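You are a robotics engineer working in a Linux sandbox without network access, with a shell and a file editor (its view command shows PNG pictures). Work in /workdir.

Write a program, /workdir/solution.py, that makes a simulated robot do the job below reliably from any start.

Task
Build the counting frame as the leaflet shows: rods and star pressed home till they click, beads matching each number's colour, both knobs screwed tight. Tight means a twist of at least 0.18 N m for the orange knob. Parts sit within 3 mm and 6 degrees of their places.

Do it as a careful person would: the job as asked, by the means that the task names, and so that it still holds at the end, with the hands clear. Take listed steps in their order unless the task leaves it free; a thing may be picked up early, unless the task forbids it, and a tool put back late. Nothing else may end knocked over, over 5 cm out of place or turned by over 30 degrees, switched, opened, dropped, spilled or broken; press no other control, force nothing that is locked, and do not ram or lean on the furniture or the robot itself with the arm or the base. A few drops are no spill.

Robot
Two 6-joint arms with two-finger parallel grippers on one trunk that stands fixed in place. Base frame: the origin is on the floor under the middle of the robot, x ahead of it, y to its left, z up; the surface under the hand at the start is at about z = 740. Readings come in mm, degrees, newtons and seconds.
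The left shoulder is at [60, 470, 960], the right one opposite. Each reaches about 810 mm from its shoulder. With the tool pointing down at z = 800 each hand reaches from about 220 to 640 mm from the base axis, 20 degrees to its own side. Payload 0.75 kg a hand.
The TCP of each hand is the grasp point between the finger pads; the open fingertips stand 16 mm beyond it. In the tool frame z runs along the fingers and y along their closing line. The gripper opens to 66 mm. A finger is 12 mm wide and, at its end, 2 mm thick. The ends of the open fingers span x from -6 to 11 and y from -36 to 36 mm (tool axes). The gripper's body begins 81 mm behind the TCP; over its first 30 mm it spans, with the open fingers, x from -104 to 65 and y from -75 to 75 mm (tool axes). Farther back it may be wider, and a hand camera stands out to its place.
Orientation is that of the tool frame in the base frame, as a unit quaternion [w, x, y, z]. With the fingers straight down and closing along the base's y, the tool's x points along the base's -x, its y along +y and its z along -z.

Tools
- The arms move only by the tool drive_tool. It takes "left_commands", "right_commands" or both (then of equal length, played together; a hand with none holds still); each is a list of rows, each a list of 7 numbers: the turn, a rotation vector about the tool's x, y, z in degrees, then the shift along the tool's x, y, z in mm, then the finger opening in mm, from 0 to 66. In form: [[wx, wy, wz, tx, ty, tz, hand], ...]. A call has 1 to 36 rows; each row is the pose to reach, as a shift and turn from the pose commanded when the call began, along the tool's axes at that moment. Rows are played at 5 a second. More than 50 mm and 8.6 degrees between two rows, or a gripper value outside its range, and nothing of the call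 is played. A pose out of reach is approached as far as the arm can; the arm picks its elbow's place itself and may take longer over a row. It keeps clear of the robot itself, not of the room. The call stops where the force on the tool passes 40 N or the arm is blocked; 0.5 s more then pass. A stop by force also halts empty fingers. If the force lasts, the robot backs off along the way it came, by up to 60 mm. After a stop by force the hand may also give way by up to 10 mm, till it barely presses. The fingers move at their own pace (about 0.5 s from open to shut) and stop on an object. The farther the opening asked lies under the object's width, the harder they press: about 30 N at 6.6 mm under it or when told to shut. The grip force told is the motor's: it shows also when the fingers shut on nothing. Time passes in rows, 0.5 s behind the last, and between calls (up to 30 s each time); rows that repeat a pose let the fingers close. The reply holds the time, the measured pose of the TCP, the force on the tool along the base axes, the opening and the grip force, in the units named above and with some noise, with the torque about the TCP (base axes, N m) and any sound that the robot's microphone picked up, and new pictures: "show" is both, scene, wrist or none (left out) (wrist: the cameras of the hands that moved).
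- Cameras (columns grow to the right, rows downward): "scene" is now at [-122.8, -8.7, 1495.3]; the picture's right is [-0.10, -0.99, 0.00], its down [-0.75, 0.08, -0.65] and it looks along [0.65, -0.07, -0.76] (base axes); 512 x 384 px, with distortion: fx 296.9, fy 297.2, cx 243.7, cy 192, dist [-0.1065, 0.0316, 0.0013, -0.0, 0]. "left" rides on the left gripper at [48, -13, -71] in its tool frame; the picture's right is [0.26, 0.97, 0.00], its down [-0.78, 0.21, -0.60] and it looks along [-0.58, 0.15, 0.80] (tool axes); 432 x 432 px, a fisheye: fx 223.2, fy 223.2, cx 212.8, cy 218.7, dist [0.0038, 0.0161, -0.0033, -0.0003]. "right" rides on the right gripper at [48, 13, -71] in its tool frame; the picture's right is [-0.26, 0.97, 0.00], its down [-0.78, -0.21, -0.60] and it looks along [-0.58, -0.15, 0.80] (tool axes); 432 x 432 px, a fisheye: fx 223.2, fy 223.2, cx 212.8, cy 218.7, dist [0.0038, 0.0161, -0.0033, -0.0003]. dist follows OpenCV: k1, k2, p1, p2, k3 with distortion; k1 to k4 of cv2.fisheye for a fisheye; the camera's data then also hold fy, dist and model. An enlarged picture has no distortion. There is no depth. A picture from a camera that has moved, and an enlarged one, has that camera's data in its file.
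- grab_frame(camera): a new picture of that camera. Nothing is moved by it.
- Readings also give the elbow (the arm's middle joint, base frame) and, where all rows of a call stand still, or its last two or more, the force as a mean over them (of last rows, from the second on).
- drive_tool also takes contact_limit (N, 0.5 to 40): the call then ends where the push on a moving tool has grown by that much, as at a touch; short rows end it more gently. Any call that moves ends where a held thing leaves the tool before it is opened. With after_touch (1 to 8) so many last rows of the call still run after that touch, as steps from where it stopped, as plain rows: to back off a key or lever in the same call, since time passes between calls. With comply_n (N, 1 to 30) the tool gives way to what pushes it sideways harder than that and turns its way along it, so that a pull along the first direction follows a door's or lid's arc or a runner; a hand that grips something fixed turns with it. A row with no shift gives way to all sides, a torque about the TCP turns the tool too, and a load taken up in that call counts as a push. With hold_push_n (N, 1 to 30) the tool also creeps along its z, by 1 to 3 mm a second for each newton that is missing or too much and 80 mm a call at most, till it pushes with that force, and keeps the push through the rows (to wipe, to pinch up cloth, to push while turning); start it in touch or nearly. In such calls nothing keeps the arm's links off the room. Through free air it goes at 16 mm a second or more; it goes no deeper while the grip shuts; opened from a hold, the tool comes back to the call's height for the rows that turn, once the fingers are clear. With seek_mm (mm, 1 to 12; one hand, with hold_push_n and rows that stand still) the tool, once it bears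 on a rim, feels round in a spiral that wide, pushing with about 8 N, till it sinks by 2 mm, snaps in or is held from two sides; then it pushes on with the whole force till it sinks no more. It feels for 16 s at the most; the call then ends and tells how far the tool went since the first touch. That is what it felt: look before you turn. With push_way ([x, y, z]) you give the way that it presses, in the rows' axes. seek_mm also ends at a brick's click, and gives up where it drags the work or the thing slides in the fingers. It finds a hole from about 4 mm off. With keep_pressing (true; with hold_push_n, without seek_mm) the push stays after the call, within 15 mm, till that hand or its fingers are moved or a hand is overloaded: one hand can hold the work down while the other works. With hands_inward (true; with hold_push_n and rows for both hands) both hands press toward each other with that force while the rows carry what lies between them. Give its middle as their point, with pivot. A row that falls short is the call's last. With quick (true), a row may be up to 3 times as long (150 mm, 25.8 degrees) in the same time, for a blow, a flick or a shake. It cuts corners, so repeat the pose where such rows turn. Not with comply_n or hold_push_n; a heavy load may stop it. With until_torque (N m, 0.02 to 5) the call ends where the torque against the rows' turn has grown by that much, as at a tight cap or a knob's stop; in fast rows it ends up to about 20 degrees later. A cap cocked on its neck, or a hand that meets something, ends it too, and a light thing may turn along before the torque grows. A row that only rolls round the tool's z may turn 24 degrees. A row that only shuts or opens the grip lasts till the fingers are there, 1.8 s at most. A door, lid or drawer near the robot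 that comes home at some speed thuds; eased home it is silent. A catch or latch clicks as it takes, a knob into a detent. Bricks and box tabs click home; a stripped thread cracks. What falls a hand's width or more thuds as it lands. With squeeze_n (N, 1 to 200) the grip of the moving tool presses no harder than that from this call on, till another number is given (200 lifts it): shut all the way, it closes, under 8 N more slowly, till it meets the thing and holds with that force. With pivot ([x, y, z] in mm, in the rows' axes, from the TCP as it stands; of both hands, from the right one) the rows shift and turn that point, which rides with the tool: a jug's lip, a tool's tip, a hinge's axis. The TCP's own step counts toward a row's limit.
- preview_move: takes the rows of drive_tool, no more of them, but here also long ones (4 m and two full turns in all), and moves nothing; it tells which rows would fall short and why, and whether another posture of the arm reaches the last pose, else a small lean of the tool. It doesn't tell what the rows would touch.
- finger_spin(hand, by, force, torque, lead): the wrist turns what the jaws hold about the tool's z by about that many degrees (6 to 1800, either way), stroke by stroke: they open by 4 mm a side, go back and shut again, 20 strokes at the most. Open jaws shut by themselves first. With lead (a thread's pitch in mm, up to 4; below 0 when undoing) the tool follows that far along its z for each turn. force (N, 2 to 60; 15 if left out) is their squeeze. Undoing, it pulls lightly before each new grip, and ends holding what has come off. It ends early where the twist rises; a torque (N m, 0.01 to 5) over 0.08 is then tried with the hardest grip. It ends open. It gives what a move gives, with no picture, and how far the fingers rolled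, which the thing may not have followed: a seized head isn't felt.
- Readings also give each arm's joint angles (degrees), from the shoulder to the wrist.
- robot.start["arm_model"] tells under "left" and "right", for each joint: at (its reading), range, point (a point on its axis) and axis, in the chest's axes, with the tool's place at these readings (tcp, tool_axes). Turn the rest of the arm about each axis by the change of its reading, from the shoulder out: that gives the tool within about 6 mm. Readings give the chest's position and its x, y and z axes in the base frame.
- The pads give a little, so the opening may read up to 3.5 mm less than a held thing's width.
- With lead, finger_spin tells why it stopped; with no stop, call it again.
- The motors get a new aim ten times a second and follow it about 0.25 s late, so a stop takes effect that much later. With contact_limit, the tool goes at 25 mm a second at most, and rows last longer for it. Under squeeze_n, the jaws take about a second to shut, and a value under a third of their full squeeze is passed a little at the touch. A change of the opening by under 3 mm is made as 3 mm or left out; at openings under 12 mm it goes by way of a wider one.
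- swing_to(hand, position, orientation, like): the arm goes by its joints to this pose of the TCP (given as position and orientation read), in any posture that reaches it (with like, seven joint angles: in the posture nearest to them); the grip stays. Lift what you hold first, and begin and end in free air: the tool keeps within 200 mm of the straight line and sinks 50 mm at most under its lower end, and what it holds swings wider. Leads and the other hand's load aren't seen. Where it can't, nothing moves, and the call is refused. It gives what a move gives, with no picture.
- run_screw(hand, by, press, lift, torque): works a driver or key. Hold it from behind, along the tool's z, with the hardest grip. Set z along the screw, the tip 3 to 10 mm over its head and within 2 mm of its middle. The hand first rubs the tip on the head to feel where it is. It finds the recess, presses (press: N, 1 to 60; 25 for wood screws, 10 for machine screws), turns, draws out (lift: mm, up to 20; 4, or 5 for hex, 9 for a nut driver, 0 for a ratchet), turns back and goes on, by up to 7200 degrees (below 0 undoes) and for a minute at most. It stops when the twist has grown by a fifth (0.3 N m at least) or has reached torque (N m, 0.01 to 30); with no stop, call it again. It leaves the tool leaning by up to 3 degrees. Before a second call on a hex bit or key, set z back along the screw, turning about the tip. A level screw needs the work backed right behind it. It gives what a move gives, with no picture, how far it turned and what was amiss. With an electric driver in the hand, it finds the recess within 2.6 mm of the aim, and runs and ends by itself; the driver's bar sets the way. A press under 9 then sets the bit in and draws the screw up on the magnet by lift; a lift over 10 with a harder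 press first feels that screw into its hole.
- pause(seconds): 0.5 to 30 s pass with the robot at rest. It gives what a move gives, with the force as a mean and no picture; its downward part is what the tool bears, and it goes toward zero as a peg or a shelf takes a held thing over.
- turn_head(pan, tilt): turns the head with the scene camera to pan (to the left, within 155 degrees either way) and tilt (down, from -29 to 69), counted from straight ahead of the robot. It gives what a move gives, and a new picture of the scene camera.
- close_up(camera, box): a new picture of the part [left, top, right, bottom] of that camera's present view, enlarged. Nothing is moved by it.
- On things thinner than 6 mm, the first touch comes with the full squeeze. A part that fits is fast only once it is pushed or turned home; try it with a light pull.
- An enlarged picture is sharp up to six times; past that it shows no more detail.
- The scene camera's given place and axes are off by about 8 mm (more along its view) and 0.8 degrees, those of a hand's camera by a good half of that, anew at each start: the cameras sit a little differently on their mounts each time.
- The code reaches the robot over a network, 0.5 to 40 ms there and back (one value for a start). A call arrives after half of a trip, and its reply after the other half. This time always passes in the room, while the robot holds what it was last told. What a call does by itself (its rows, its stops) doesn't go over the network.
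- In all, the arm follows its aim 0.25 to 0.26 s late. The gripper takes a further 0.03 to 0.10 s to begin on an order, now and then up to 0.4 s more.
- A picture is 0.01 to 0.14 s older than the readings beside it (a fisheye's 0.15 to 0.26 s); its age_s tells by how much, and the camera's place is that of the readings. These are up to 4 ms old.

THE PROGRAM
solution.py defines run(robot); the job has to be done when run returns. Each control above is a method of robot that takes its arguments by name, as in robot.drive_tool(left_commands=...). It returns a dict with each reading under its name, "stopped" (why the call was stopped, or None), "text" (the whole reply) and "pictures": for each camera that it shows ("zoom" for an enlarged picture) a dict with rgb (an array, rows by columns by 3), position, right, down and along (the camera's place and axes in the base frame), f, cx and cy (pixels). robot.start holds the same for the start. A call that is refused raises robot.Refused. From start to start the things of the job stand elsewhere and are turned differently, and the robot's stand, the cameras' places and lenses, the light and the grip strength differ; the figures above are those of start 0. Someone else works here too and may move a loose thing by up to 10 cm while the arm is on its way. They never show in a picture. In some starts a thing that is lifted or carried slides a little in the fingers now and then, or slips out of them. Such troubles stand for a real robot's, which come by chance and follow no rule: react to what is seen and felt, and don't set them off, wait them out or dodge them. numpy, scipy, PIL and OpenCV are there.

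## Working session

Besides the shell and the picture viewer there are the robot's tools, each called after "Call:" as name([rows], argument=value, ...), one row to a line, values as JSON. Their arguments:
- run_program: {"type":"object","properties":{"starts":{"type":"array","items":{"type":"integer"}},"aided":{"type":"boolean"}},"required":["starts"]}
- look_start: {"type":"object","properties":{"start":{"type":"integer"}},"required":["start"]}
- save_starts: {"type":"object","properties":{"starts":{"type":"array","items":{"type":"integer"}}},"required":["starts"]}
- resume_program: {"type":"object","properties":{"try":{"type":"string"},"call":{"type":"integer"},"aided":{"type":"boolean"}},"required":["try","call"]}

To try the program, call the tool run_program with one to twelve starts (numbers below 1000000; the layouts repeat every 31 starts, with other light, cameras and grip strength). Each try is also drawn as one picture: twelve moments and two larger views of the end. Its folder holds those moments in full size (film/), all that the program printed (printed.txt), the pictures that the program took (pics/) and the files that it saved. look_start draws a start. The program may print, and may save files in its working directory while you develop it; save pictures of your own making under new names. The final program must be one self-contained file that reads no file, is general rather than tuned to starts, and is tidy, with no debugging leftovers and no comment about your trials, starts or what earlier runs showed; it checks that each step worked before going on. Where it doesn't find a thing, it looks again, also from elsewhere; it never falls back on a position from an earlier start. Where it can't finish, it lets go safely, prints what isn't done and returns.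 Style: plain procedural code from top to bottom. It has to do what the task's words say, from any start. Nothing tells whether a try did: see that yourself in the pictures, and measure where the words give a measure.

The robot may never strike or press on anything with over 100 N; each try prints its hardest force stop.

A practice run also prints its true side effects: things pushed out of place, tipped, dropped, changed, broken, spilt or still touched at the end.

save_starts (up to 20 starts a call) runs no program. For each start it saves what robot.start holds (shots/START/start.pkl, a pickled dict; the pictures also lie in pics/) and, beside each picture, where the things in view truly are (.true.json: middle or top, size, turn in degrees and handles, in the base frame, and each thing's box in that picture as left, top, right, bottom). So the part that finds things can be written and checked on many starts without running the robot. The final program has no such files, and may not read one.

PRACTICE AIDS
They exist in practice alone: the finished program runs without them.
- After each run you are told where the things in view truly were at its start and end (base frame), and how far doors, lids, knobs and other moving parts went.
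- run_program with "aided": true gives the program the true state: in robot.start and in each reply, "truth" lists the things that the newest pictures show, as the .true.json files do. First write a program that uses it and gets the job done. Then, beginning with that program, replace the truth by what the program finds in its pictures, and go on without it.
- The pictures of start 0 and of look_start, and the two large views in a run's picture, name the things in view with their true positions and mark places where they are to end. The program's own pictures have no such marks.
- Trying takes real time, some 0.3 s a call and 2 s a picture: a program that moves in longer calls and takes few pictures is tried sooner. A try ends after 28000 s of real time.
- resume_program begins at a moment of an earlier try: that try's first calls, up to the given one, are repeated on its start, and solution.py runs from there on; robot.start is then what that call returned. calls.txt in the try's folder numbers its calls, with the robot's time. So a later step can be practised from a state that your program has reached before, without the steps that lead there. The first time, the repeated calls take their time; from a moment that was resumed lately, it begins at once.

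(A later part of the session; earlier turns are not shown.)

```bash
cd /workdir && cat src/k_place.py src/l_fasten.py src/m_job.py src/z_run.py
```

```text
# ---------------------------------------------------------------- putting a held part onto the frame
# A seat is the pose that a part has on the finished frame, in the base's frame.

ROD_TOP, RAIL_TOP, STROKE = 108.0, 110.0, 155.0
# The height at which a part's lower end first meets what it goes on or into, how much lower it is tried,
# and how much lower it has to get to be on.
ENTRY = {'rod': (0.0, 9.0, 5.0), 'rail': (STUD_TOP, 8.0, 5.0), 'knob': (STUD_TOP, 2.0, 0.7), 'star': (RAIL_TOP + PEG_HEIGHT, 8.0, 3.5),
         **dict.fromkeys(COLOURS, (ROD_TOP, 12.0, 6.0))}


def round_about(radius):
    return [radius * level(angle) for angle in np.linspace(0, 360, int(4 * radius), endpoint=False)]


# The offsets that are tried, in groups with a new measurement before each. A rod that misses swings in the fingers.
CENTRE = [np.zeros(3)]
ROD_TRIES = [[offset] for offset in CENTRE * 3 + round_about(1.2)]
OTHER_TRIES = [CENTRE * 2 + round_about(radius) for radius in (1.1, 1.1, 2.1, 3.0)]


def first_touch(kind, seat):
    """The pose over its seat at which a part begins to go on."""
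    return shifted(seat, UP * (ENTRY[kind][0] + HEIGHTS[kind] / 2 - seat[2, 3]))


def railed(job):
    return any(part.kind == 'rail' for part in job.built)


def frame_shape(job):
    """The digits and holes of the base with the studs and rods that stand free on it."""
    columns = [('post', post + UP * STUD_TOP, -7 if railed(job) else -50) for post in POSTS]
    columns += [('rod', part.pose[:3, 3], 30) for part in job.built if part.kind == 'rod' and not railed(job)]

    def shape(eye):
        return base_shape(job.empty_holes)(eye) + [(points[points[:, 2] > least] + place, tangents[points[:, 2] > least], edge)
                                                    for kind, place, least in columns for points, tangents, edge in shape_of(kind)(eye - place)]
    return shape


def look_at_frame(job, arm, seat):
    """The base's pose as the hand's camera finds it round a seat, or None."""
    along = np.clip(seat[0, 3], -45, 45)
    view = look(job, arm, carry(job.base, np.vstack([grid([along - 50, along + 50], [-50, 22], [0]), seat[:3, 3]])), 8)
    for shift in [np.zeros(3)] + [distance * level(angle) for distance in (7, 14) for angle in range(0, 360, 45)]:
        base = fit([view], new_part(frame_shape(job), shifted(job.base, shift), [8, 8, 1, 0.2, 0.2, 4]), (5, 4, 3, 2, 1, 1))
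        if base.count > max(45, 0.72 * len(gather_edges(view, base, 3.0)[0])):
            log('frame', base.support, base.count, len(gather_edges(view, base, 3.0)[0]), shift, step_between(job.base, base.pose))
            DEV.frame(view, base)
            if length(carry(base.pose, POSTS) - carry(job.base, POSTS)).max() > 3:
                job.base = frame([*base.pose[:2, 3], job.base[2, 3]], yaw=yaw_of(base.pose))
            return base.pose
    return None


def approach(job, arm, kind, seat, pose, opening=None):
    """Goes to 35 mm over a pose and gives the base's pose as measured from there. Where the hand or
    the rail hides the digits, that is done from the side first."""
    behind = carry(inverse(job.base) @ pose, arm.mount[:3, 3])[1] - POSTS[0, 1]
    if arm.load and kind == 'rail':
        aside = 50.0 * (behind > 0)
    else:
        aside = -max(behind + 15, 0) * (kind == 'rail' or railed(job))
    for vantage in ([0, aside, 35], [0, min(aside, 0) - 40, 60], [-0.5 * seat[0, 3], min(aside, 0) - 60, 80]):
        place = shifted(pose, job.base[:3, :3] @ vantage)
        travel(job, arm, true_tool(arm, raised(arm, shifted(place, -UP), place[2, 3])), opening)
        base = look_at_frame(job, arm, seat)
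        if base is not None:
            if length(np.subtract(vantage, UP * 35)) > 15:
                line(arm, shifted(pose, UP * 35))
            return base
    raise Mishap('the base is not where it was')


def hover(job, arm, seat):
    """Brings the held part over its seat and measures both. Gives the tool's pose at first touch."""
    load = arm.load
    if load.kind == 'rod':
        look_at_held_rod(job, arm)
    for _ in range(3):
        touches = spun(job.base @ first_touch(load.kind, seat), load.kind)
        mark, pose = best_pose(job, arm, [touch @ inverse(load.grip) for touch in touches], arm.width + 8, obstacles(job), 35)
        log('hover', mark, None if pose is None else joints_for(arm, pose))
        if mark < -30:
            break
        touch = inverse(job.base) @ pose @ load.grip
        base = approach(job, arm, load.kind, touch, pose)
        if load.kind != 'rod':
            look_at_load(job, arm)
        exact = base @ touch @ inverse(load.grip)
        step = step_between(pose, exact)
        if length(step[:3]) < 15 and length(step[3:]) < 7:
            return exact
    raise Mishap(f'the {load.kind} sits askew in the hand')


def lower_end(load):
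    return carry(load.grip, -UP * HEIGHTS[load.kind] / 2)


def sunk(arm, pose, point):
    """How far a point of the tool's frame lies under its place at this pose."""
    return (carry(pose, point) - carry(arm.tool, point))[2]


def roll(arm, angle, **options):
    """Turns the last joint alone to this angle. Tells whether that was stopped."""
    start = commanded(arm)
    end = np.append(start[:5], angle)
    stopped = play(arm, [*np.linspace(start, end, int(abs(angle - start[5]) / 23) + 2)[1:], end], **options)
    if stopped:
        arm.command = forward(arm, np.append(start[:5], arm.joints[5]))
    return bool(stopped)


def mate(arm, pose, offsets):
    """Lowers the held part past its first touch, at each of these offsets till it goes on.
    Gives the tool's pose at first touch as corrected, or None."""
    kind, point = arm.load.kind, lower_end(arm.load)
    _, depth, enough = ENTRY[kind]
    correction = settle(arm, shifted(pose, UP * 5), point, 2.0 if kind in COLOURS else 0.9, POSTS[1, 0] * (kind == 'rail'), 25.0)
    for offset in offsets:
        miss = come_down(arm, shifted(pose, offset - UP * depth), point, correction, depth + 10)
        log('   mate', offset, miss, 'depth', depth + miss[2], arm.force, arm.width)
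        if not holding(arm):
            raise Mishap(f'the {kind} slipped out')
        if sunk(arm, pose, point) > enough:
            return shifted(pose, (offset + correction[:3]) * [1, 1, 0])
        correction += 0.3 * np.clip(miss, -2, 2) * [1, 1, 0, 0, 0, 1]
    return None


def start_thread(arm, pose):
    """Sets the held knob on its stud and turns it with a light push. Tells whether it went onto the thread."""
    point = lower_end(arm.load)
    _, depth, enough = ENTRY['knob']
    correction = settle(arm, shifted(pose, UP * 4), point, 0.8, rise=25.0)
    miss = come_down(arm, shifted(pose, -UP * depth), point, correction, depth + 10)
    log('   mate knob', miss, 'depth', depth + miss[2], arm.force, arm.width)
    press(arm, shifted(pose, -UP), point, 6, 2)
    log('   thread', carry(arm.tool, point) - carry(pose, point), arm.force)
    angle = commanded(arm)[5]
    roll(arm, STROKE, until_torque=0.12)
    log('   thread', carry(arm.tool, point) - carry(pose, point), arm.force, arm.width)
    if holding(arm) and sunk(arm, pose, point) < enough and not roll(arm, angle - 20, until_torque=0.12):
        return False
    let_go(arm, 40.0, 0.0)
    return True


def press_home(arm, pose, point, forces):
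    """Presses with each of these forces till there is a click, or till the hand slips past its pose."""
    for force in forces:
        if arm.clicked or sunk(arm, pose, point) > 3 or press(arm, pose, point, force, 4):
            break
        log('   press', force, carry(pose, point) - carry(arm.tool, point), arm.force, arm.clicked)


def slide_on(job, arm, pose, seat):
    """Takes a part that has gone on down toward its seat and lets it go. Tells whether it went down."""
    kind, point = arm.load.kind, lower_end(arm.load)
    depth = first_touch(kind, seat)[2, 3] - seat[2, 3]
    if kind in COLOURS:
        cloud, boxes = obstacles(job), hand_boxes(40.0)
        depth = max([deep for deep in range(20, 50, 5) if deep < depth - 2 and clearance(shifted(pose, -UP * deep), boxes, cloud) > 5], default=20)
    line(arm, shifted(pose, -UP * (depth + 3 * (kind == 'rail'))), speed=4.0)
    log('slid', depth, sunk(arm, pose, point), arm.force)
    if sunk(arm, pose, point) < (10 if kind in COLOURS else depth - 8):
        return False
    if kind in ('rod', 'star'):
        press_home(arm, shifted(pose, -UP * depth), point, (9, 15, 20))
    let_go(arm, min(PINCH[kind][2] + 12, OPEN), depth + 25.0 if kind in COLOURS else 45.0)
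    return True


def put_on(job, arm, seat):
    """Puts the held part on its seat."""
    job.left.clicked, job.right.clicked, kind = False, False, arm.load.kind
    arm.load.tries += 1
    if kind == 'knob':
        for offset in CENTRE * 2 + round_about(1.2):
            if start_thread(arm, shifted(hover(job, arm, seat), offset)):
                return
            lift(arm, 35.0, 6.0)
    else:
        for offsets in ROD_TRIES if kind == 'rod' else OTHER_TRIES:
            pose = mate(arm, hover(job, arm, seat), offsets)
            if pose is not None and slide_on(job, arm, pose, seat):
                return
            lift(arm, 35.0, 6.0)
    raise Mishap(f'the {kind} does not go on')


# ---------------------------------------------------------------- making fast and checking

TIGHT = 0.18


def go_over(job, arm, kind, seat, height, opening):
    """Hovers over the place at this height on a seat, as upright as may be. Gives the pose with
    the fingertips on that place, and the base's pose as measured."""
    make_way(job, arm)
    place, cloud, plans = carry(job.base @ seat, UP * height), obstacles(job), []
    for tilt in (0, 10, 20, 30, 40):
        mark, pose = best_pose(job, arm, [frame(place - axes @ FINGERTIP, axes) for axes in pinches(arm, place, tilt)], 4.0, cloud, 35)
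        plans.append((mark - tilt / 10, pose))
    pose = max(plans, key=lambda plan: plan[0])[1]
    return pose, approach(job, arm, kind, seat, pose, opening)


def off_seat(seen, base, seat):
    """The step from its seat to where a part is seen, with the turn taken as the least that its symmetry allows."""
    return min((step_between(pose, seen.pose) for pose in spun(base @ seat, seen.kind)), key=lambda step: length(step[3:]))


def press_on_top(job, kind, seat):
    """Presses a rod or the star home with the shut fingertips. Tells whether it was on its seat."""
    arm = nearest_arm(job, (job.base @ seat)[:3, 3])
    pose, base = go_over(job, arm, kind, seat, HEIGHTS[kind] / 2 + 1.5, 30.0)
    top = carry(pose, FINGERTIP)
    seen = look_at_part(job, arm, Record(kind=kind, pose=base @ shifted(seat, 1.5 * UP)))
    if seen is None:
        return False
    if kind == 'star' and (abs(off_seat(seen, base, seat)[5]) > 4 or length(off_seat(seen, base, seat)[:3]) > 6):
        job.loose.append(seen)
        return False
    aside, home = ((carry(place, UP * HEIGHTS[kind] / 2) - top) * [1, 1, 0] for place in (seen.pose, base @ seat))
    log('on top', arm.side, aside, home, np.degrees(np.arccos(min(-pose[2, 2], 1))))
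    set_grip(arm, 2.0)
    for _ in range(3):
        correction = settle(arm, shifted(pose, aside + UP * 5), FINGERTIP, 1.0, rise=25.0)
        come_down(arm, shifted(pose, aside - UP * 5), FINGERTIP, correction, 14.0)
        press_home(arm, shifted(pose, home - 2 * UP), FINGERTIP, (10, 17, 23, 28, 33, 38))
        slipped = sunk(arm, pose, FINGERTIP) > 5
        let_go(arm, 2.0, 30.0)
        if arm.clicked:
            return True
        if slipped:
            raise Mishap(f'the fingers slipped off the {kind}')
    print(f'The {kind} bears a firm push on its seat, but no click was heard.')
    return True


def twist_felt(arm, steps):
    """The mean twist against the last joint while that turns on by small steps."""
    twists = []
    for _ in range(steps):
        roll(arm, commanded(arm)[5] + 4.0)
        twists.append(-np.dot(arm.reply[arm.side + '_moment'], arm.tool[:3, 2]))
    log('twists', np.array(twists))
    return np.mean(twists[1:])


def grip_knob(job, arm, knob, angle):
    """Looks at the knob on its stud and grips it in line with the tool, with the last joint at this angle.
    Gives the knob as seen."""
    roll(arm, angle)
    seen = look_at_part(job, arm, knob)
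    if seen is None:
        raise Mishap('the knob is not where it was')
    height, depth, _ = PINCH['knob']
    pose = frame(seen.pose[:3, 3] + UP * (height + depth), tool_axes(yaw_of(arm.tool) + 180))
    miss = carry(pose, UP * depth) - carry(arm.tool, UP * depth)
    if length(miss[:2]) > 1.2 or abs(miss[2]) > 2.5:
        settle(arm, pose, UP * depth, 0.9, rise=max(-miss[2], 8.0))
    set_grip(arm, SHUT)
    log('knob grip', arm.width, miss, carry(pose, UP * depth) - carry(arm.tool, UP * depth))
    if not 22 < arm.width < 31:
        let_go(arm, 40.0)
        raise Mishap('the fingers missed the knob')
    return seen


def screw_tight(job, seat):
    """Turns the knob on its stud, stroke by stroke, till it is down and tight. Tells whether it was on its thread."""
    knob = Record(kind='knob', pose=job.base @ shifted(seat, 5 * UP))
    arm = nearest_arm(job, knob.pose[:3, 3])
    if length(arm.tool[:3, 3] - knob.pose[:3, 3]) > 30:
        base = go_over(job, arm, 'knob', seat, 17.0, 40.0)[1]
        knob = look_at_part(job, arm, Record(kind='knob', pose=base @ shifted(seat, 3 * UP)))
        if knob is None:
            return False
        step = off_seat(knob, base, seat)
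        log('knob off', step)
        if length(step[:2]) > 3.5 or step[2] > 9.5:
            job.loose.append(knob)
            return False
    met, twists = False, []
    for _ in range(12):
        if met:
            roll(arm, -60.0)
            friction = twist_felt(arm, 4)
        knob = grip_knob(job, arm, knob, commanded(arm)[5] if met else -STROKE)
        height = knob.pose[2, 3] - (job.base @ seat)[2, 3]
        log('knob height', height, met)
        if met:
            twists.append(twist_felt(arm, 7) - friction)
            log('TWIST', twists[-1], friction)
            if height < 2.5 and (twists[-1] > TIGHT * 1.1 or np.sum(np.array(twists) > 0.1) == 3):
                let_go(arm, 40.0)
                if max(twists) < TIGHT:
                    print(f'A knob turns no further with this grip, at a twist of about {max(twists):.2f} N m.')
                return True
        if height > 9.5 or len(twists) > 3:
            break
        met = roll(arm, STROKE, until_torque=0.1) or height < 0.3
        let_go(arm, 40.0, 0.0)
    let_go(arm, 40.0)
    raise Mishap('a knob does not screw down')


def bead_seated(job, arm, kind, seat):
    place = (job.base @ seat)[:3, 3]
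    base = look_at_frame(job, arm, seat) if length(arm.tool[:2, 3] - place[:2]) < 60 else None
    if base is None:
        base = go_over(job, arm, kind, seat, STUD_TOP - seat[2, 3], 40.0)[1]
    seen = fitted([look(job, arm, place, 26)], kind, base @ seat, [1, 1, 0.7, 1, 1, 0.1], (2.5, 1.5, 1))
    log('seated', kind, seen.support, seen.count, step_between(base @ seat, seen.pose))
    return seen.support > 0.28


def rail_seated(job, arm, seat):
    """Whether the rail lies on the posts. One that hangs on the studs counts as loose again."""
    base = go_over(job, arm, 'rail', seat, 15.0, 40.0)[1]
    seen = look_at_part(job, arm, Record(kind='rail', pose=base @ seat)) or look_at_part(job, arm, Record(kind='rail', pose=base @ first_touch('rail', seat)))
    if seen is None:
        return False
    step = off_seat(seen, base, seat)
    log('rail off', step)
    if length(step[:3]) + POSTS[1, 0] * np.radians(length(np.cross(step[3:], base[:3, 0]))) < 3.5:
        return True
    job.loose.append(seen)
    return False


def made_fast(job, arm, kind, seat):
    """Does what is left to do for a part on its seat. Tells whether it is there and finished."""
    if kind in ('rod', 'star'):
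        return job.left.clicked or job.right.clicked or press_on_top(job, kind, seat)
    if kind == 'knob':
        return screw_tight(job, seat)
    return rail_seated(job, arm, seat) if kind == 'rail' else bead_seated(job, arm, kind, seat)


# ---------------------------------------------------------------- the job

STEPS = [(f'rod {number + 1}', 'rod', frame(hole + UP * (ROD_TOP - 63))) for number, hole in enumerate(HOLES)]
STEPS += [(f'{colour} bead {layer + 1}', colour, frame(hole + UP * (9 + 18 * layer)))
          for number, (colour, hole) in enumerate(zip(COLOURS, HOLES)) for layer in range(number + 1)]
STEPS += [('the top rail', 'rail', frame(POSTS.mean(0) + UP * (RAIL_TOP - 6)))]
STEPS += [(f'knob {number + 1}', 'knob', frame(post + UP * (RAIL_TOP + 11))) for number, post in enumerate(POSTS)]
STEPS += [('the star', 'star', frame(POSTS.mean(0) + UP * (RAIL_TOP + 6.5), yaw=90))]


def carrier(job):
    return next((arm for arm in (job.left, job.right) if arm.load), None)


def take_stock(job, kind):
    """Backs the hands off, and finds the base and the loose parts anew. A part that keeps failing is set down for a new grip."""
    back_off(job)
    before = job.placements[-1][:2]
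    find_base(job)
    survey(job)
    if astray(job.placements[-1]) > 70 and not railed(job) and length(job.placements[-1][:2] - before) > 15:
        bring_base(job)
    if carrier(job) and carrier(job).load.tries > 1:
        empty_hands(job)
    if not carrier(job) and not any(part.kind == kind for part in job.loose):
        search(job, kind)


def install(job, kind, seat):
    """Fetches a part, puts it on its seat and makes it fast. After a mishap it looks round and takes the work up again."""
    arm, shaken = None, False
    job.left.clicked = job.right.clicked = False
    for _ in range(16):
        try:
            if shaken:
                take_stock(job, kind)
            if carrier(job) or (arm is None and any(part.kind == kind for part in job.loose)):
                arm = carrier(job) or fetch(job, kind, job.base @ first_touch(kind, seat))
                put_on(job, arm, seat)
            elif arm is None:
                arm = nearest_arm(job, (job.base @ seat)[:3, 3])
            loose = len(job.loose)
            if made_fast(job, arm, kind, seat):
                return
            arm, shaken = None, len(job.loose) == loose
            log('NOT THERE', kind)
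        except Mishap as mishap:
            print(f'At the {kind}: {mishap}.')
            log('MISHAP', mishap)
            shaken = True
    raise Stuck(f'the {kind} could not be put in place')


def empty_hands(job):
    """Sets down what a hand still holds, and takes both hands away."""
    for arm in (job.left, job.right):
        if holding(arm):
            places = resting_places(job, arm.load, arm, True)
            if not places:
                raise Stuck(f'there is no room to set the {arm.load.kind} down')
            put_down(job, arm, min(places, key=lambda place: length(place[:2, 3] - arm.tool[:2, 3])))
        retire(job, arm)


def clear_lane(job):
    """Lays aside the parts that lie where the base is to be drawn."""
    for _ in range(4):
        part = next((part for part in job.loose if part.pose[0, 3] < 440 and abs(part.pose[1, 3]) < 200), None)
        if part is None:
            return
        try:
            if part.kind == 'rail' and not upright(part):
                lay_flat(job, part)
                continue
            plan, spot = plan_relay(job, part, part.pose)
            log('lane', part.kind, plan.mark, None if spot is None else spot[:3, 3])
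            if plan.mark < -6:
                return
            move_part(job, plan, spot)
        except Mishap as mishap:
            print(f'While making room: {mishap}.')
            log('MISHAP', mishap)
            back_off(job)
        empty_hands(job)
        survey(job)


def build(job):
    learn_errors(job)
    survey(job)
    clear_lane(job)
    set_up_base(job)
    survey(job)
    job.earlier = head_views(job)
    assemble(job)


def assemble(job):
    for name, kind, seat in STEPS[len(job.built):]:
        checkpoint(job, name.replace(' ', '_'))
        install(job, kind, seat)
        job.built.append(Record(kind=kind, pose=seat))
        job.empty_holes = job.empty_holes[1:]


def run(robot):
    job = new_job(robot)
    for action in (build, empty_hands):
        try:
            action(job)
        except (Stuck, Mishap, robot.Refused) as trouble:
            print(f'Stopped: {trouble}.')
    missing = [name for name, _, _ in STEPS[len(job.built):]]
    print('Not done: ' + ', '.join(missing) + '.' if missing else 'The counting frame is built.')
```

```bash
cd /workdir && cat src/h_hand.py src/b_motion.py; cat exp/dev.py exp/full.py exp/top.py; cat tools/rail1.py tools/diff1.py tools/dv.py
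```

```text
# ---------------------------------------------------------------- moving among things

FINGER_BOXES = np.array([[[-7, 0, 4], [9, 4, 16]], [[-11, 0, -20], [13, 9, 4]], [[-18, 0, -48], [18, 16, -20]], [[-26, 0, -81], [26, 25, -48]]], float)
BODY_BOXES = np.array([[[34, -26, -100], [63, 26, -58]], [[-45, -75, -112], [65, 75, -81]], [[-104, -30, -140], [-45, 30, -88]],
                       [[-55, -55, -260], [65, 55, -112]]], float)
CORNERS = grid([0, 1], [0, 1], [0, 1])


def hand_boxes(opening, load=None):
    """The hand and what it holds, as the low and high corners of boxes in the tool's frame."""
    finger = FINGER_BOXES + [0, opening / 2, 0]
    boxes = [finger, np.sort(finger * [1, -1, 1], 1), BODY_BOXES]
    if load:
        cloud = placed(load.grip, BALLS[load.kind][::2])
        boxes.append(np.stack([cloud[:, :3] - cloud[:, 3:], cloud[:, :3] + cloud[:, 3:]], 1))
    return np.vstack(boxes)


def clearance(pose, boxes, cloud):
    """How far the hand at this pose stays from the obstacles and from the robot's platform."""
    local = carry(inverse(pose), cloud[:, :3])
    near = np.all((local > boxes[:, 0].min(0) - 40) & (local < boxes[:, 1].max(0) + 40), 1)
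    outside = np.maximum(np.maximum(boxes[:, 0] - local[near, None], local[near, None] - boxes[:, 1]), 0)
    corners = carry(pose, boxes[:, None, 0] + CORNERS * (boxes[:, None, 1] - boxes[:, None, 0]))
    platform = np.maximum(corners[..., 0] - PLATFORM_EDGE, corners[..., 2] - PLATFORM_TOP).min()
    return min(np.min(length(outside) - cloud[near, 3:], initial=30.0), platform)


def lowest(pose, boxes):
    return carry(pose, boxes[:, None, 0] + CORNERS * (boxes[:, None, 1] - boxes[:, None, 0]))[..., 2].min()


def raised(arm, pose, height):
    """The joints for this pose lifted to a height, and drawn in as far as the arm's reach asks."""
    inward = level(bearing(arm.shoulder - pose[:3, 3]))
    for back in range(0, 200, 15):
        joints = joints_for(arm, shifted(pose, UP * max(height - pose[2, 3], 0) + inward * back))
        if joints[2] > JOINT_RANGE[2, 0] or height <= pose[2, 3]:
            break
    return joints


def between(start, end, stride=3.5):
    count = int(np.max(np.abs(end - start) * [1, 1, 1, 0.6, 0.6, 0.5]) / stride) + 1
    return list(np.linspace(start, end, count + 1)[1:])


def travel(job, arm, goal, opening=None):
    """Goes to a pose in free air by the lowest way that is clear of everything."""
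    if arm.adrift:
        swing(arm, arm.tool)
    cloud, boxes = obstacles(job), hand_boxes(arm.width if arm.load else max(arm.width, opening or 0), arm.load)

    def tightness(start, end):
        postures = between(start, end, 1.5)
        rooms = [min(clearance(pose, boxes, cloud), lowest(pose, boxes) - job.table - 8) for pose in true_tool(arm, np.array(postures))]
        return np.sum(np.maximum(18 - np.array(rooms), 0) ** 2) + 100 * max(-4 - min(map(room_of, postures)), 0)

    ways = []
    for height in np.arange(min(arm.tool[2, 3], goal[2, 3]), job.table + 380, 25):
        stops = [arm.joints, raised(arm, arm.tool, height), raised(arm, goal, height), joints_for(arm, goal)]
        costs = [tightness(start, end) for start, end in zip(stops, stops[1:])]
        ways.append((sum(costs), height, stops))
        if costs[1] < 10:
            break
    stops = min(ways, key=lambda way: way[:2])[2]
    log('   way', [(int(c), int(h)) for c, h, _ in ways])
    follow(arm, [joints for start, end in zip(stops, stops[1:]) if np.abs(end - start).max() > 0.05 for joints in between(start, end)] or stops[-1:], opening)


def retire(job, arm):
    """Takes a hand out of the other's way and out of the head's view. A load is kept low and crosswise."""
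    if arm.tool[1, 3] * arm.sign < 380 or arm.tool[0, 3] > 300:
        pose = frame([270, arm.sign * 430, TABLE + 210], tool_axes(90 * np.sign(-arm.joints[5]))) if arm.load else parked(arm)
        travel(job, arm, pose)
        swing(arm, pose)


def make_way(job, arm):
    retire(job, job.right if arm is job.left else job.left)


def nearest_arm(job, place):
    return min(job.left, job.right, key=lambda arm: length(place[:2] - arm.shoulder[:2]))


def lift(arm, rise, speed=10.0):
    follow(arm, [raised(arm, arm.tool, arm.tool[2, 3] + height) for height in np.linspace(0, rise, int(rise / speed) + 2)[1:]])


def commanded(arm):
    return backward(arm, arm.command)


def press(arm, pose, point, force, rows=8):
    """Presses down with a point of the tool's frame, harder row by row, while the tool heads for the pose."""
    joints = joints_for(arm, pose)
    lead = np.degrees(jacobian(arm, joints, carry(pose, point))[2]) * -force / 1000 / STIFFNESS
    start, end = commanded(arm), rest_command(arm, joints) + lead + 0.5 * droop(arm, joints)[1] * np.eye(6)[1]
    return play(arm, [*np.linspace(start, end, rows + 1)[1:], end, end])


def come_down(arm, goal, point, correction, rise=10.0, speed=4.0):
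    """Comes straight down to a pose, aiming beside it by a step about a point of the tool's frame. Gives the step that is missed."""
    tip = frame(point)
    aim = shifted(stepped(goal @ tip, correction) @ inverse(tip), 1.2 * level(bearing(goal[:3, 3] - arm.shoulder)) - 0.8 * UP)
    line(arm, shifted(aim, UP * rise), aim, speed=speed)
    return step_between(arm.tool @ tip, goal @ tip) * [1, 1, 1, 0, 0, 1]


def settle(arm, goal, point, tolerance, span=0.0, rise=10.0):
    """Comes down to a pose till that is exact, and gives the correction for the joints' friction.
    The span is how far the held thing stands out from the point."""
    correction, short = np.zeros(6), 0
    for gain in (0.7, 0.5, 0.4, 0.4):
        miss = come_down(arm, goal, point, correction, rise, max(rise / 5, 4.0))
        log('   settle', miss)
        short += miss[2] < -7
        if short == 2 or miss[2] < -16:
            raise Mishap(f'the {arm.side} hand came down on something')
        correction, rise = correction + gain * np.clip(miss, -6, 6), 10.0
        if length(miss[:2]) + span * abs(np.radians(miss[5])) < tolerance and abs(miss[2]) < 2.0:
            break
    return correction


def set_grip(arm, opening):
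    play(arm, [commanded(arm)] * 2, opening)


def let_go(arm, opening, rise=45.0):
    """Opens the fingers with the arm at ease, and lifts the hand off."""
    play(arm, [rest_command(arm, arm.joints)] * 2)
    set_grip(arm, opening)
    arm.load = None
    if rise:
        lift(arm, rise)


def pinches(arm, place, tilt):
    """Tool axes with a level closing line and this tilt, from all sides that the arm may come from."""
    swivels = range(-150, 151, 15) if tilt == 0 else range(-90, 91, 15)
    return [tool_axes(bearing(place - arm.shoulder) + swivel, tilt) for swivel in swivels]


def ease(arm, poses):
    """A mark for how well the arm's joints manage these poses; it falls steeply near their limits."""
    joints = np.array([joints_for(arm, pose) for pose in poses])
    room = min(map(room_of, joints))
    return min(room, 12) / 4 + 3 * min(room - 2, 0) - np.abs(joints[:, 3]).max() / 50 - np.abs(joints[:, 5]).max() / 150


# ---------------------------------------------------------------- moving

CAMERA_PLACE = np.array([48.0, 13.0, -71.0])
OPEN, SHUT = 66.0, 0.0
STIFFNESS = np.array([2.5, 4.0, 5.5, 1.2, 2.3, 0.6])


def read_pose(reply, side):
    w, x, y, z = reply[side + '_orientation']
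    return frame(reply[side + '_position'], Rotation.from_quat([x, y, z, w]).as_matrix())


def picture_pose(picture):
    axes = np.array([picture['right'], picture['down'], picture['along']], float).T
    return frame(picture['position'], Rotation.from_matrix(axes).as_matrix())


def new_arm(robot, side):
    start, sign = robot.start, 1 if side == 'left' else -1
    tool, camera = read_pose(start, side), picture_pose(start['pictures'][side])
    mount = frame(CAMERA_PLACE * [1, -sign, 1], tool[:3, :3].T @ camera[:3, :3])
    shoulder = np.add(start['chest position'], start['arm_model'][side]['point'][1]).round()
    arm = Record(robot=robot, side=side, sign=sign, shoulder=shoulder, mount=mount, error=np.zeros(21),
                 bias=tool[:3, 3] - (camera @ inverse(mount))[:3, 3], lens=start['pictures'][side],
                 balance=None, command=tool, adrift=False, opening=OPEN, load=None, clicked=False)
    note(arm, start)
    return arm


def note(arm, reply):
    """Keeps what a reply tells about the arm."""
    arm.reply, arm.still = reply, False
    arm.joints = backward(arm, shifted(read_pose(reply, arm.side), -arm.bias))
    arm.tool = true_tool(arm, arm.joints)
    arm.width = reply[arm.side + '_opening']
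    arm.force = np.array(reply[arm.side + '_ft_force'])
    arm.clicked |= bool(re.search(r'heard:.*(snap|click)', reply.get('text', '')))


def droop(arm, joints):
    """How far each joint hangs under its command, and how far friction holds it back either way."""
    frames = links(arm, joints)
    reach = length(0.7 * frames[4][:2, 3] + 0.3 * frames[6][:2, 3] - arm.shoulder[:2])
    hang = np.array([0.0, 0.0033 * reach - 0.33, 0.4, 0.0, 0.05, 0.0])
    return hang, np.array([0.15, 0.4 + 0.52 * hang[1], 0.42, 0.2, 0.28, 0.15])


def play(arm, commands, opening=None, **options):
    """Commands these joint postures, one a row, with rows put in where a step is too long."""
    arm.opening = arm.opening if opening is None else opening
    poses = [arm.command]
    for joints in commands:
        last = poses[-1]
        step = step_between(last, forward(arm, joints))
        rolling = length(step[:3]) + length(np.cross(step[3:], last[:3, 2])) < 1e-4
        count = int(max(length(step[:3]) / 48, length(step[3:]) / (23.5 if rolling else 8.3))) + 1
        poses += [stepped(last, step * (index + 1) / count) for index in range(count)]
    for first in range(1, len(poses), 36):
        moves = [inverse(arm.command) @ pose for pose in poses[first:first + 36]]
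        rows = [[*map(float, turn_of(move)), *map(float, move[:3, 3]), float(arm.opening)] for move in moves]
        reply = arm.robot.drive_tool(**{arm.side + '_commands': rows}, **options)
        note(arm, reply)
        if reply['stopped'] or 'out of reach' in reply['text']:
            arm.command, arm.adrift = forward(arm, rest_command(arm, arm.joints)), True
            return reply['stopped']
        arm.command = poses[first + len(moves) - 1]
    return None


def rest_command(arm, joints):
    """The command under which the arm stays at these joints without straining."""
    return joints - droop(arm, joints)[0]


def follow(arm, path, opening=None):
    """Moves through these joint postures, with each joint led by its friction."""
    commands, last = [], arm.joints
    for joints in path:
        hang, friction = droop(arm, joints)
        commands.append(joints - hang + friction * np.clip((joints - last) / 0.1, -1, 1))
        last = joints
    stopped = play(arm, commands + [commands[-1], rest_command(arm, last)], opening)
    if stopped:
        raise Mishap(stopped)


def line(arm, *poses, speed=25.0):
    """Moves the tool straight from pose to pose, by this many mm a row."""
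    path, last = [], arm.tool
    for pose in poses:
        step = step_between(last, pose)
        count = int(max(length(step[:3]) / speed, length(step[3:]) / 6.0)) + 1
        path += [joints_for(arm, stepped(last, step * (index + 1) / count)) for index in range(count)]
        last = pose
    if min(room_of(joints) for joints in path) < min(room_of(arm.joints) - 2, -6):
        raise Mishap(f'the {arm.side} hand has no straight way to its goal')
    follow(arm, path)


def swing(arm, pose):
    """Goes to a pose by the joints, in free air, and tells whether it could. After this the
    commanded pose is known exactly, which it is not once a move has been stopped."""
    joints = rest_command(arm, joints_for(arm, pose))
    command = forward(arm, joints)
    x, y, z, w = Rotation.from_matrix(command[:3, :3]).as_quat()
    like = np.insert(joints * [-arm.sign, 1, 1, -arm.sign, 1, -arm.sign], 2, 0.0)
    try:
        reply = arm.robot.swing_to(hand=arm.side, position=command[:3, 3].tolist(),
                                   orientation=[float(w), float(x), float(y), float(z)], like=like.tolist())
    except arm.robot.Refused:
        return False
    note(arm, reply)
    arm.command, arm.adrift = command, bool(reply['stopped'])
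    return not arm.adrift


def wait(arm):
    """Waits till the arm has come to rest, as pictures are older than their readings."""
    for _ in range(4):
        if arm.still:
            break
        before = arm.tool
        note(arm, arm.robot.pause(seconds=0.5))
        arm.still = length(arm.tool[:3, 3] - before[:3, 3]) < 0.8


def parked(arm):
    return frame([250, arm.sign * 430, TABLE + 320], tool_axes(0))


import pickle, time, os, traceback
np.set_printoptions(precision=2, suppress=True, linewidth=200)
LOG = open('log.txt', 'w')
DEV = Record(calls=0, clock=0, views=0)
def log(*a): print(f'[{DEV.calls} {DEV.clock:.0f}s]', *[round(x, 2) if isinstance(x, float) else x for x in a], file=LOG, flush=True)
class Spy:
    def __init__(self, robot): self.robot, self.start, self.Refused = robot, robot.start, robot.Refused
    def __getattr__(self, name):
        def call(**kw):
            r = getattr(self.robot, name)(**kw); DEV.calls += 1; DEV.clock = r.get('clock', DEV.clock); DEV.last = r
            extra = [l for l in r['text'].split('\n') if l and not l.startswith(('left_', 'right_', 'chest', 'head', 'clock', 'left j', 'right j', 'picture'))]
            extra = [l.replace('(the readings are from after the stop); the commanded pose is now the measured one', '') for l in extra if not l.startswith('stops so far')]
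            if extra and name != 'close_up': log('  *', name, ' | '.join(extra)[:400])
            return r
        return call
def checkpoint(job, name):
    for p in job.loose + job.phantoms + job.built + [a.load for a in (job.left, job.right) if a.load]: p.shape = None
    rb = job.robot; job.robot = job.left.robot = job.right.robot = None
    pickle.dump((job, DEV.calls), open(f'ck_{name}.pkl', 'wb')); job.robot = job.left.robot = job.right.robot = rb; log('CHECKPOINT', name)
def restore(robot, path):
    job, DEV.calls = pickle.load(open(path, 'rb')); job.robot = job.left.robot = job.right.robot = robot; job.left.adrift = job.right.adrift = True; job.left.clicked = job.right.clicked = job.left.still = job.right.still = False; return job
_look = look
def look(job, camera, points, margin=0.0):
    v = _look(job, camera, points, margin); DEV.views += 1; v.number = DEV.calls; v.pose0 = v.pose
    os.makedirs('v', exist_ok=True)
    pickle.dump(dict(png=cv2.imencode('.png', np.clip(v.image, 0, 255).astype(np.uint8))[1], side=camera.side, focal=v.focal, centre=v.centre, pose=v.pose, joints=v.joints,
                     tool=getattr(camera, 'tool', None), base=job.base), open(f'v/{DEV.calls}.pkl', 'wb'))
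    return v
_fitted = fitted
def fitted(views, kind, pose, spread, *a, **k):
    p = _fitted(views, kind, pose, spread, *a, **k)
    if len(views) == 1 and hasattr(views[0], 'number') and (views[0].camera.side != 'scene' or p.support > .6):
        with open('fits.pkl', 'ab') as f: pickle.dump((views[0].number, kind, pose, views[0].pose0 @ inverse(views[0].pose) @ p.pose, p.support), f)
    return p
def _frame(view, base):
    with open('frames.pkl', 'ab') as f:
        pickle.dump((view.number, base.pose, base.shape(carry(inverse(base.pose), view.pose[:3, 3]))), f)
DEV.frame = _frame
def final_pictures(job):
    look(job, job.scene, carry(job.base, grid([-150, 150], [-65, 65], [0, 135])))
def final_check(job):
    name, kind, seat = STEPS[-1]
    arm = nearest_arm(job, job.base[:3, 3])
    base = go_over(job, arm, kind, seat, 8.0, 40.0)[1]
    seen = look_at_part(job, arm, Record(kind=kind, pose=base @ seat))
    log('FINAL star off', None if seen is None else off_seat(seen, base, seat))
    retire(job, arm)
_print = print
def print(*a, **k):
    if k: _print(*a, **k)
def run(robot):
    robot = Spy(robot); job = new_job(robot)
    try: build(job); log('ALL DONE'); final_check(job)
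    except Exception: log('FAILED', traceback.format_exc())
    try: empty_hands(job); final_pictures(job)
    except Exception: log('FAILED', traceback.format_exc())
def assemble(job):
    for name, kind, seat in STEPS[14 + len(job.built):]:
        checkpoint(job, name.replace(' ', '_'))
        install(job, kind, seat)
        job.built.append(Record(kind=kind, pose=seat))
import sys; sys.path.insert(0,'/workdir/tools')
from diff1 import *
run='041_start0'; job=ck(run,'the_top_rail'); ims=[]
for v in tiles(run,503):
    v.camera=job.scene; R=rails_in_view(job,v); print(v.number,[(p.pose[:3,3].round(),round(yaw_of(p.pose)),round(p.support,2),on_the_frame(job,v,p)) for p in R]); ims.append(overlay(v,R))
montage([ims[i] for i in (0,1,3,5)],4)
import sys; sys.path.insert(0,'/workdir/tools')
from dv import *
CASES=[('039_start0',149,171),('039_start2',158,217),('039_start4',120,227),('039_start7',136,158),('039_start10',149,214),('039_start10',149,359),('038_start2',159,216),('038_start3',117,177),('038_start4',116,175),('038_start7',130,191)]
def tiles(run,n): return [lv(run,k) for k in range(n-5,n+1)]
if __name__=='__main__':
    ims=[];tags=[]
    for run,a,b in CASES[:6]:
        A,B=tiles(run,a),tiles(run,b)
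        xs,ys=np.arange(720,180,-1.5),np.arange(520,-520,-1.5)
        P=grid(xs,ys,[745]).reshape(len(xs),len(ys),3); D=np.zeros(P.shape[:2])
        for u,v in zip(A,B):
            d=length(sample(u.image,project(u,P))-sample(v.image,project(v,P)))*in_picture(v,project(v,P)); D=np.maximum(D,d)
        ims.append(np.dstack([D*6]*3)); tags.append(f'{run} {b}')
    montage(ims,3,tags=tags,sc=.9)
import sys; sys.path.insert(0,'/workdir')
import pickle, cv2, numpy as np
from core import *
np.set_printoptions(precision=2,suppress=True,linewidth=200)
def montage(ims,cols,out='view/a.png',sc=1.0,tags=None):
    H=max(i.shape[0] for i in ims); W=max(i.shape[1] for i in ims); t=[]
    for k,i in enumerate(ims):
        c=np.zeros((H,W,3),np.uint8); c[:i.shape[0],:i.shape[1]]=np.clip(i,0,255)
        if sc!=1: c=cv2.resize(c,None,fx=sc,fy=sc,interpolation=cv2.INTER_CUBIC if sc>1 else cv2.INTER_AREA)
        if tags: cv2.putText(c,str(tags[k]),(3,12),0,0.45,(0,0,0),3); cv2.putText(c,str(tags[k]),(3,12),0,0.45,(255,255,0),1)
        t.append(c)
    while len(t)%cols: t.append(np.zeros_like(t[0]))
    cv2.imwrite(out,np.vstack([np.hstack(t[i:i+cols]) for i in range(0,len(t),cols)])[:,:,::-1])
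S14=(3,7,8,10,12,14,16,17)
def d14(s): return pickle.load(open(f'runs/014_start{s}/d.pkl','rb'))
def overlay(view,parts,sc=1):
    im=np.clip(view.image,0,255).astype(np.uint8)
    if sc!=1: im=cv2.resize(im,None,fx=sc,fy=sc,interpolation=cv2.INTER_CUBIC)
    for part in parts:
        if part is None: continue
        for P,T,k in part.shape(carry(inverse(part.pose),view.pose[:3,3])):
            if not len(P): continue
            P=carry(part.pose,P); n,d,f,sh,px=find_edges(view,P,T@part.pose[:3,:3].T,k,1.0)
            for uv,g in zip((project(view,P)+.5)*sc-.5,f&(abs(d)<2.5*np.hypot(.12,.4*px))):
                if abs(uv).max()<3000: cv2.circle(im,tuple(np.round(uv*16).astype(int)),12,(0,255,255) if g else (255,0,255),-1,cv2.LINE_AA,4)
    return im
def job14(s):
    D=d14(s); job=Record(table=740.,empty_holes=[0,1,2,3],scene=Record(side='scene',balance=None,error=np.zeros(6),given=picture_pose(D['scene']),lens=D['scene']))
    for h in('left','right'): setattr(job,h,Record(side=h,balance=None,error=np.zeros(21),**D[h]))
    V=D['views']; V=[V[1],V[0]]+V[2:]
    views=[new_view(getattr(job,v['tag'] if v['tag'] in('left','right') else 'scene'),v['raw'],v['focal'],v['centre'],v['pose'],v['joints']) for v in V]
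    T=D['truth'][0]+(D['truth'][1] or [])
    return job,views,T
def labels(view):
    im=np.clip(view.image*0.4,0,255).astype(np.uint8)
    for k,c in dict(purple=(200,0,255),blue=(0,80,255),red=(255,0,0),green=(0,255,0),orange=(255,140,0),yellow=(255,255,0)).items(): im[painted(view.image,k)]=c
    return im
def lv(run,n):
    d=pickle.load(open(f'runs/{run}/v/{n}.pkl','rb')); d['image']=cv2.imdecode(d.pop('png'),1).astype(np.float32); return Record(number=n,**d)
def lvs(run):
    import os
    return sorted(int(f[:-4]) for f in os.listdir(f'runs/{run}/v'))
def ck(run,name): return pickle.load(open(f'runs/{run}/ck_{name}.pkl','rb'))[0]
def fits(run,name='fits'):
    out=[]
    try:
        with open(f'runs/{run}/{name}.pkl','rb') as f:
            while True: out.append(pickle.load(f))
    except (EOFError,FileNotFoundError): pass
    return out
def show(run,ns,cols=4,sc=.8):
    F=fits(run); ims=[]
    for n in ns:
        v=lv(run,n); G=sorted([f for f in F if f[0]==n],key=lambda f:-f[4]); G=list({g[1]:g for g in G[::-1]}.values()) if v.side!='scene' else G; ims.append(overlay(v,[new_part(shape_of(k),P,[1]*6) for m,k,_,P,s in G]+[new_part(lambda e,S=S:S,P,[1]*6) for m,P,S in fits(run,'frames') if m==n]))
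    montage(ims,cols,sc=sc,tags=ns)
if __name__=='__main__':
    import sys; run=sys.argv[1]; a=sys.argv[2:]
    ns=[int(x) for x in a] if a and a[0].isdigit() else [n for n in lvs(run) if lv(run,n).side!='scene' and n>50][-int(a[0][1:]) if a else -12:]
    show(run,ns,min(4 if len(ns)<13 else 6,len(ns)),1.0 if len(ns)<4 else .7 if len(ns)<13 else .5); print(ns)
```

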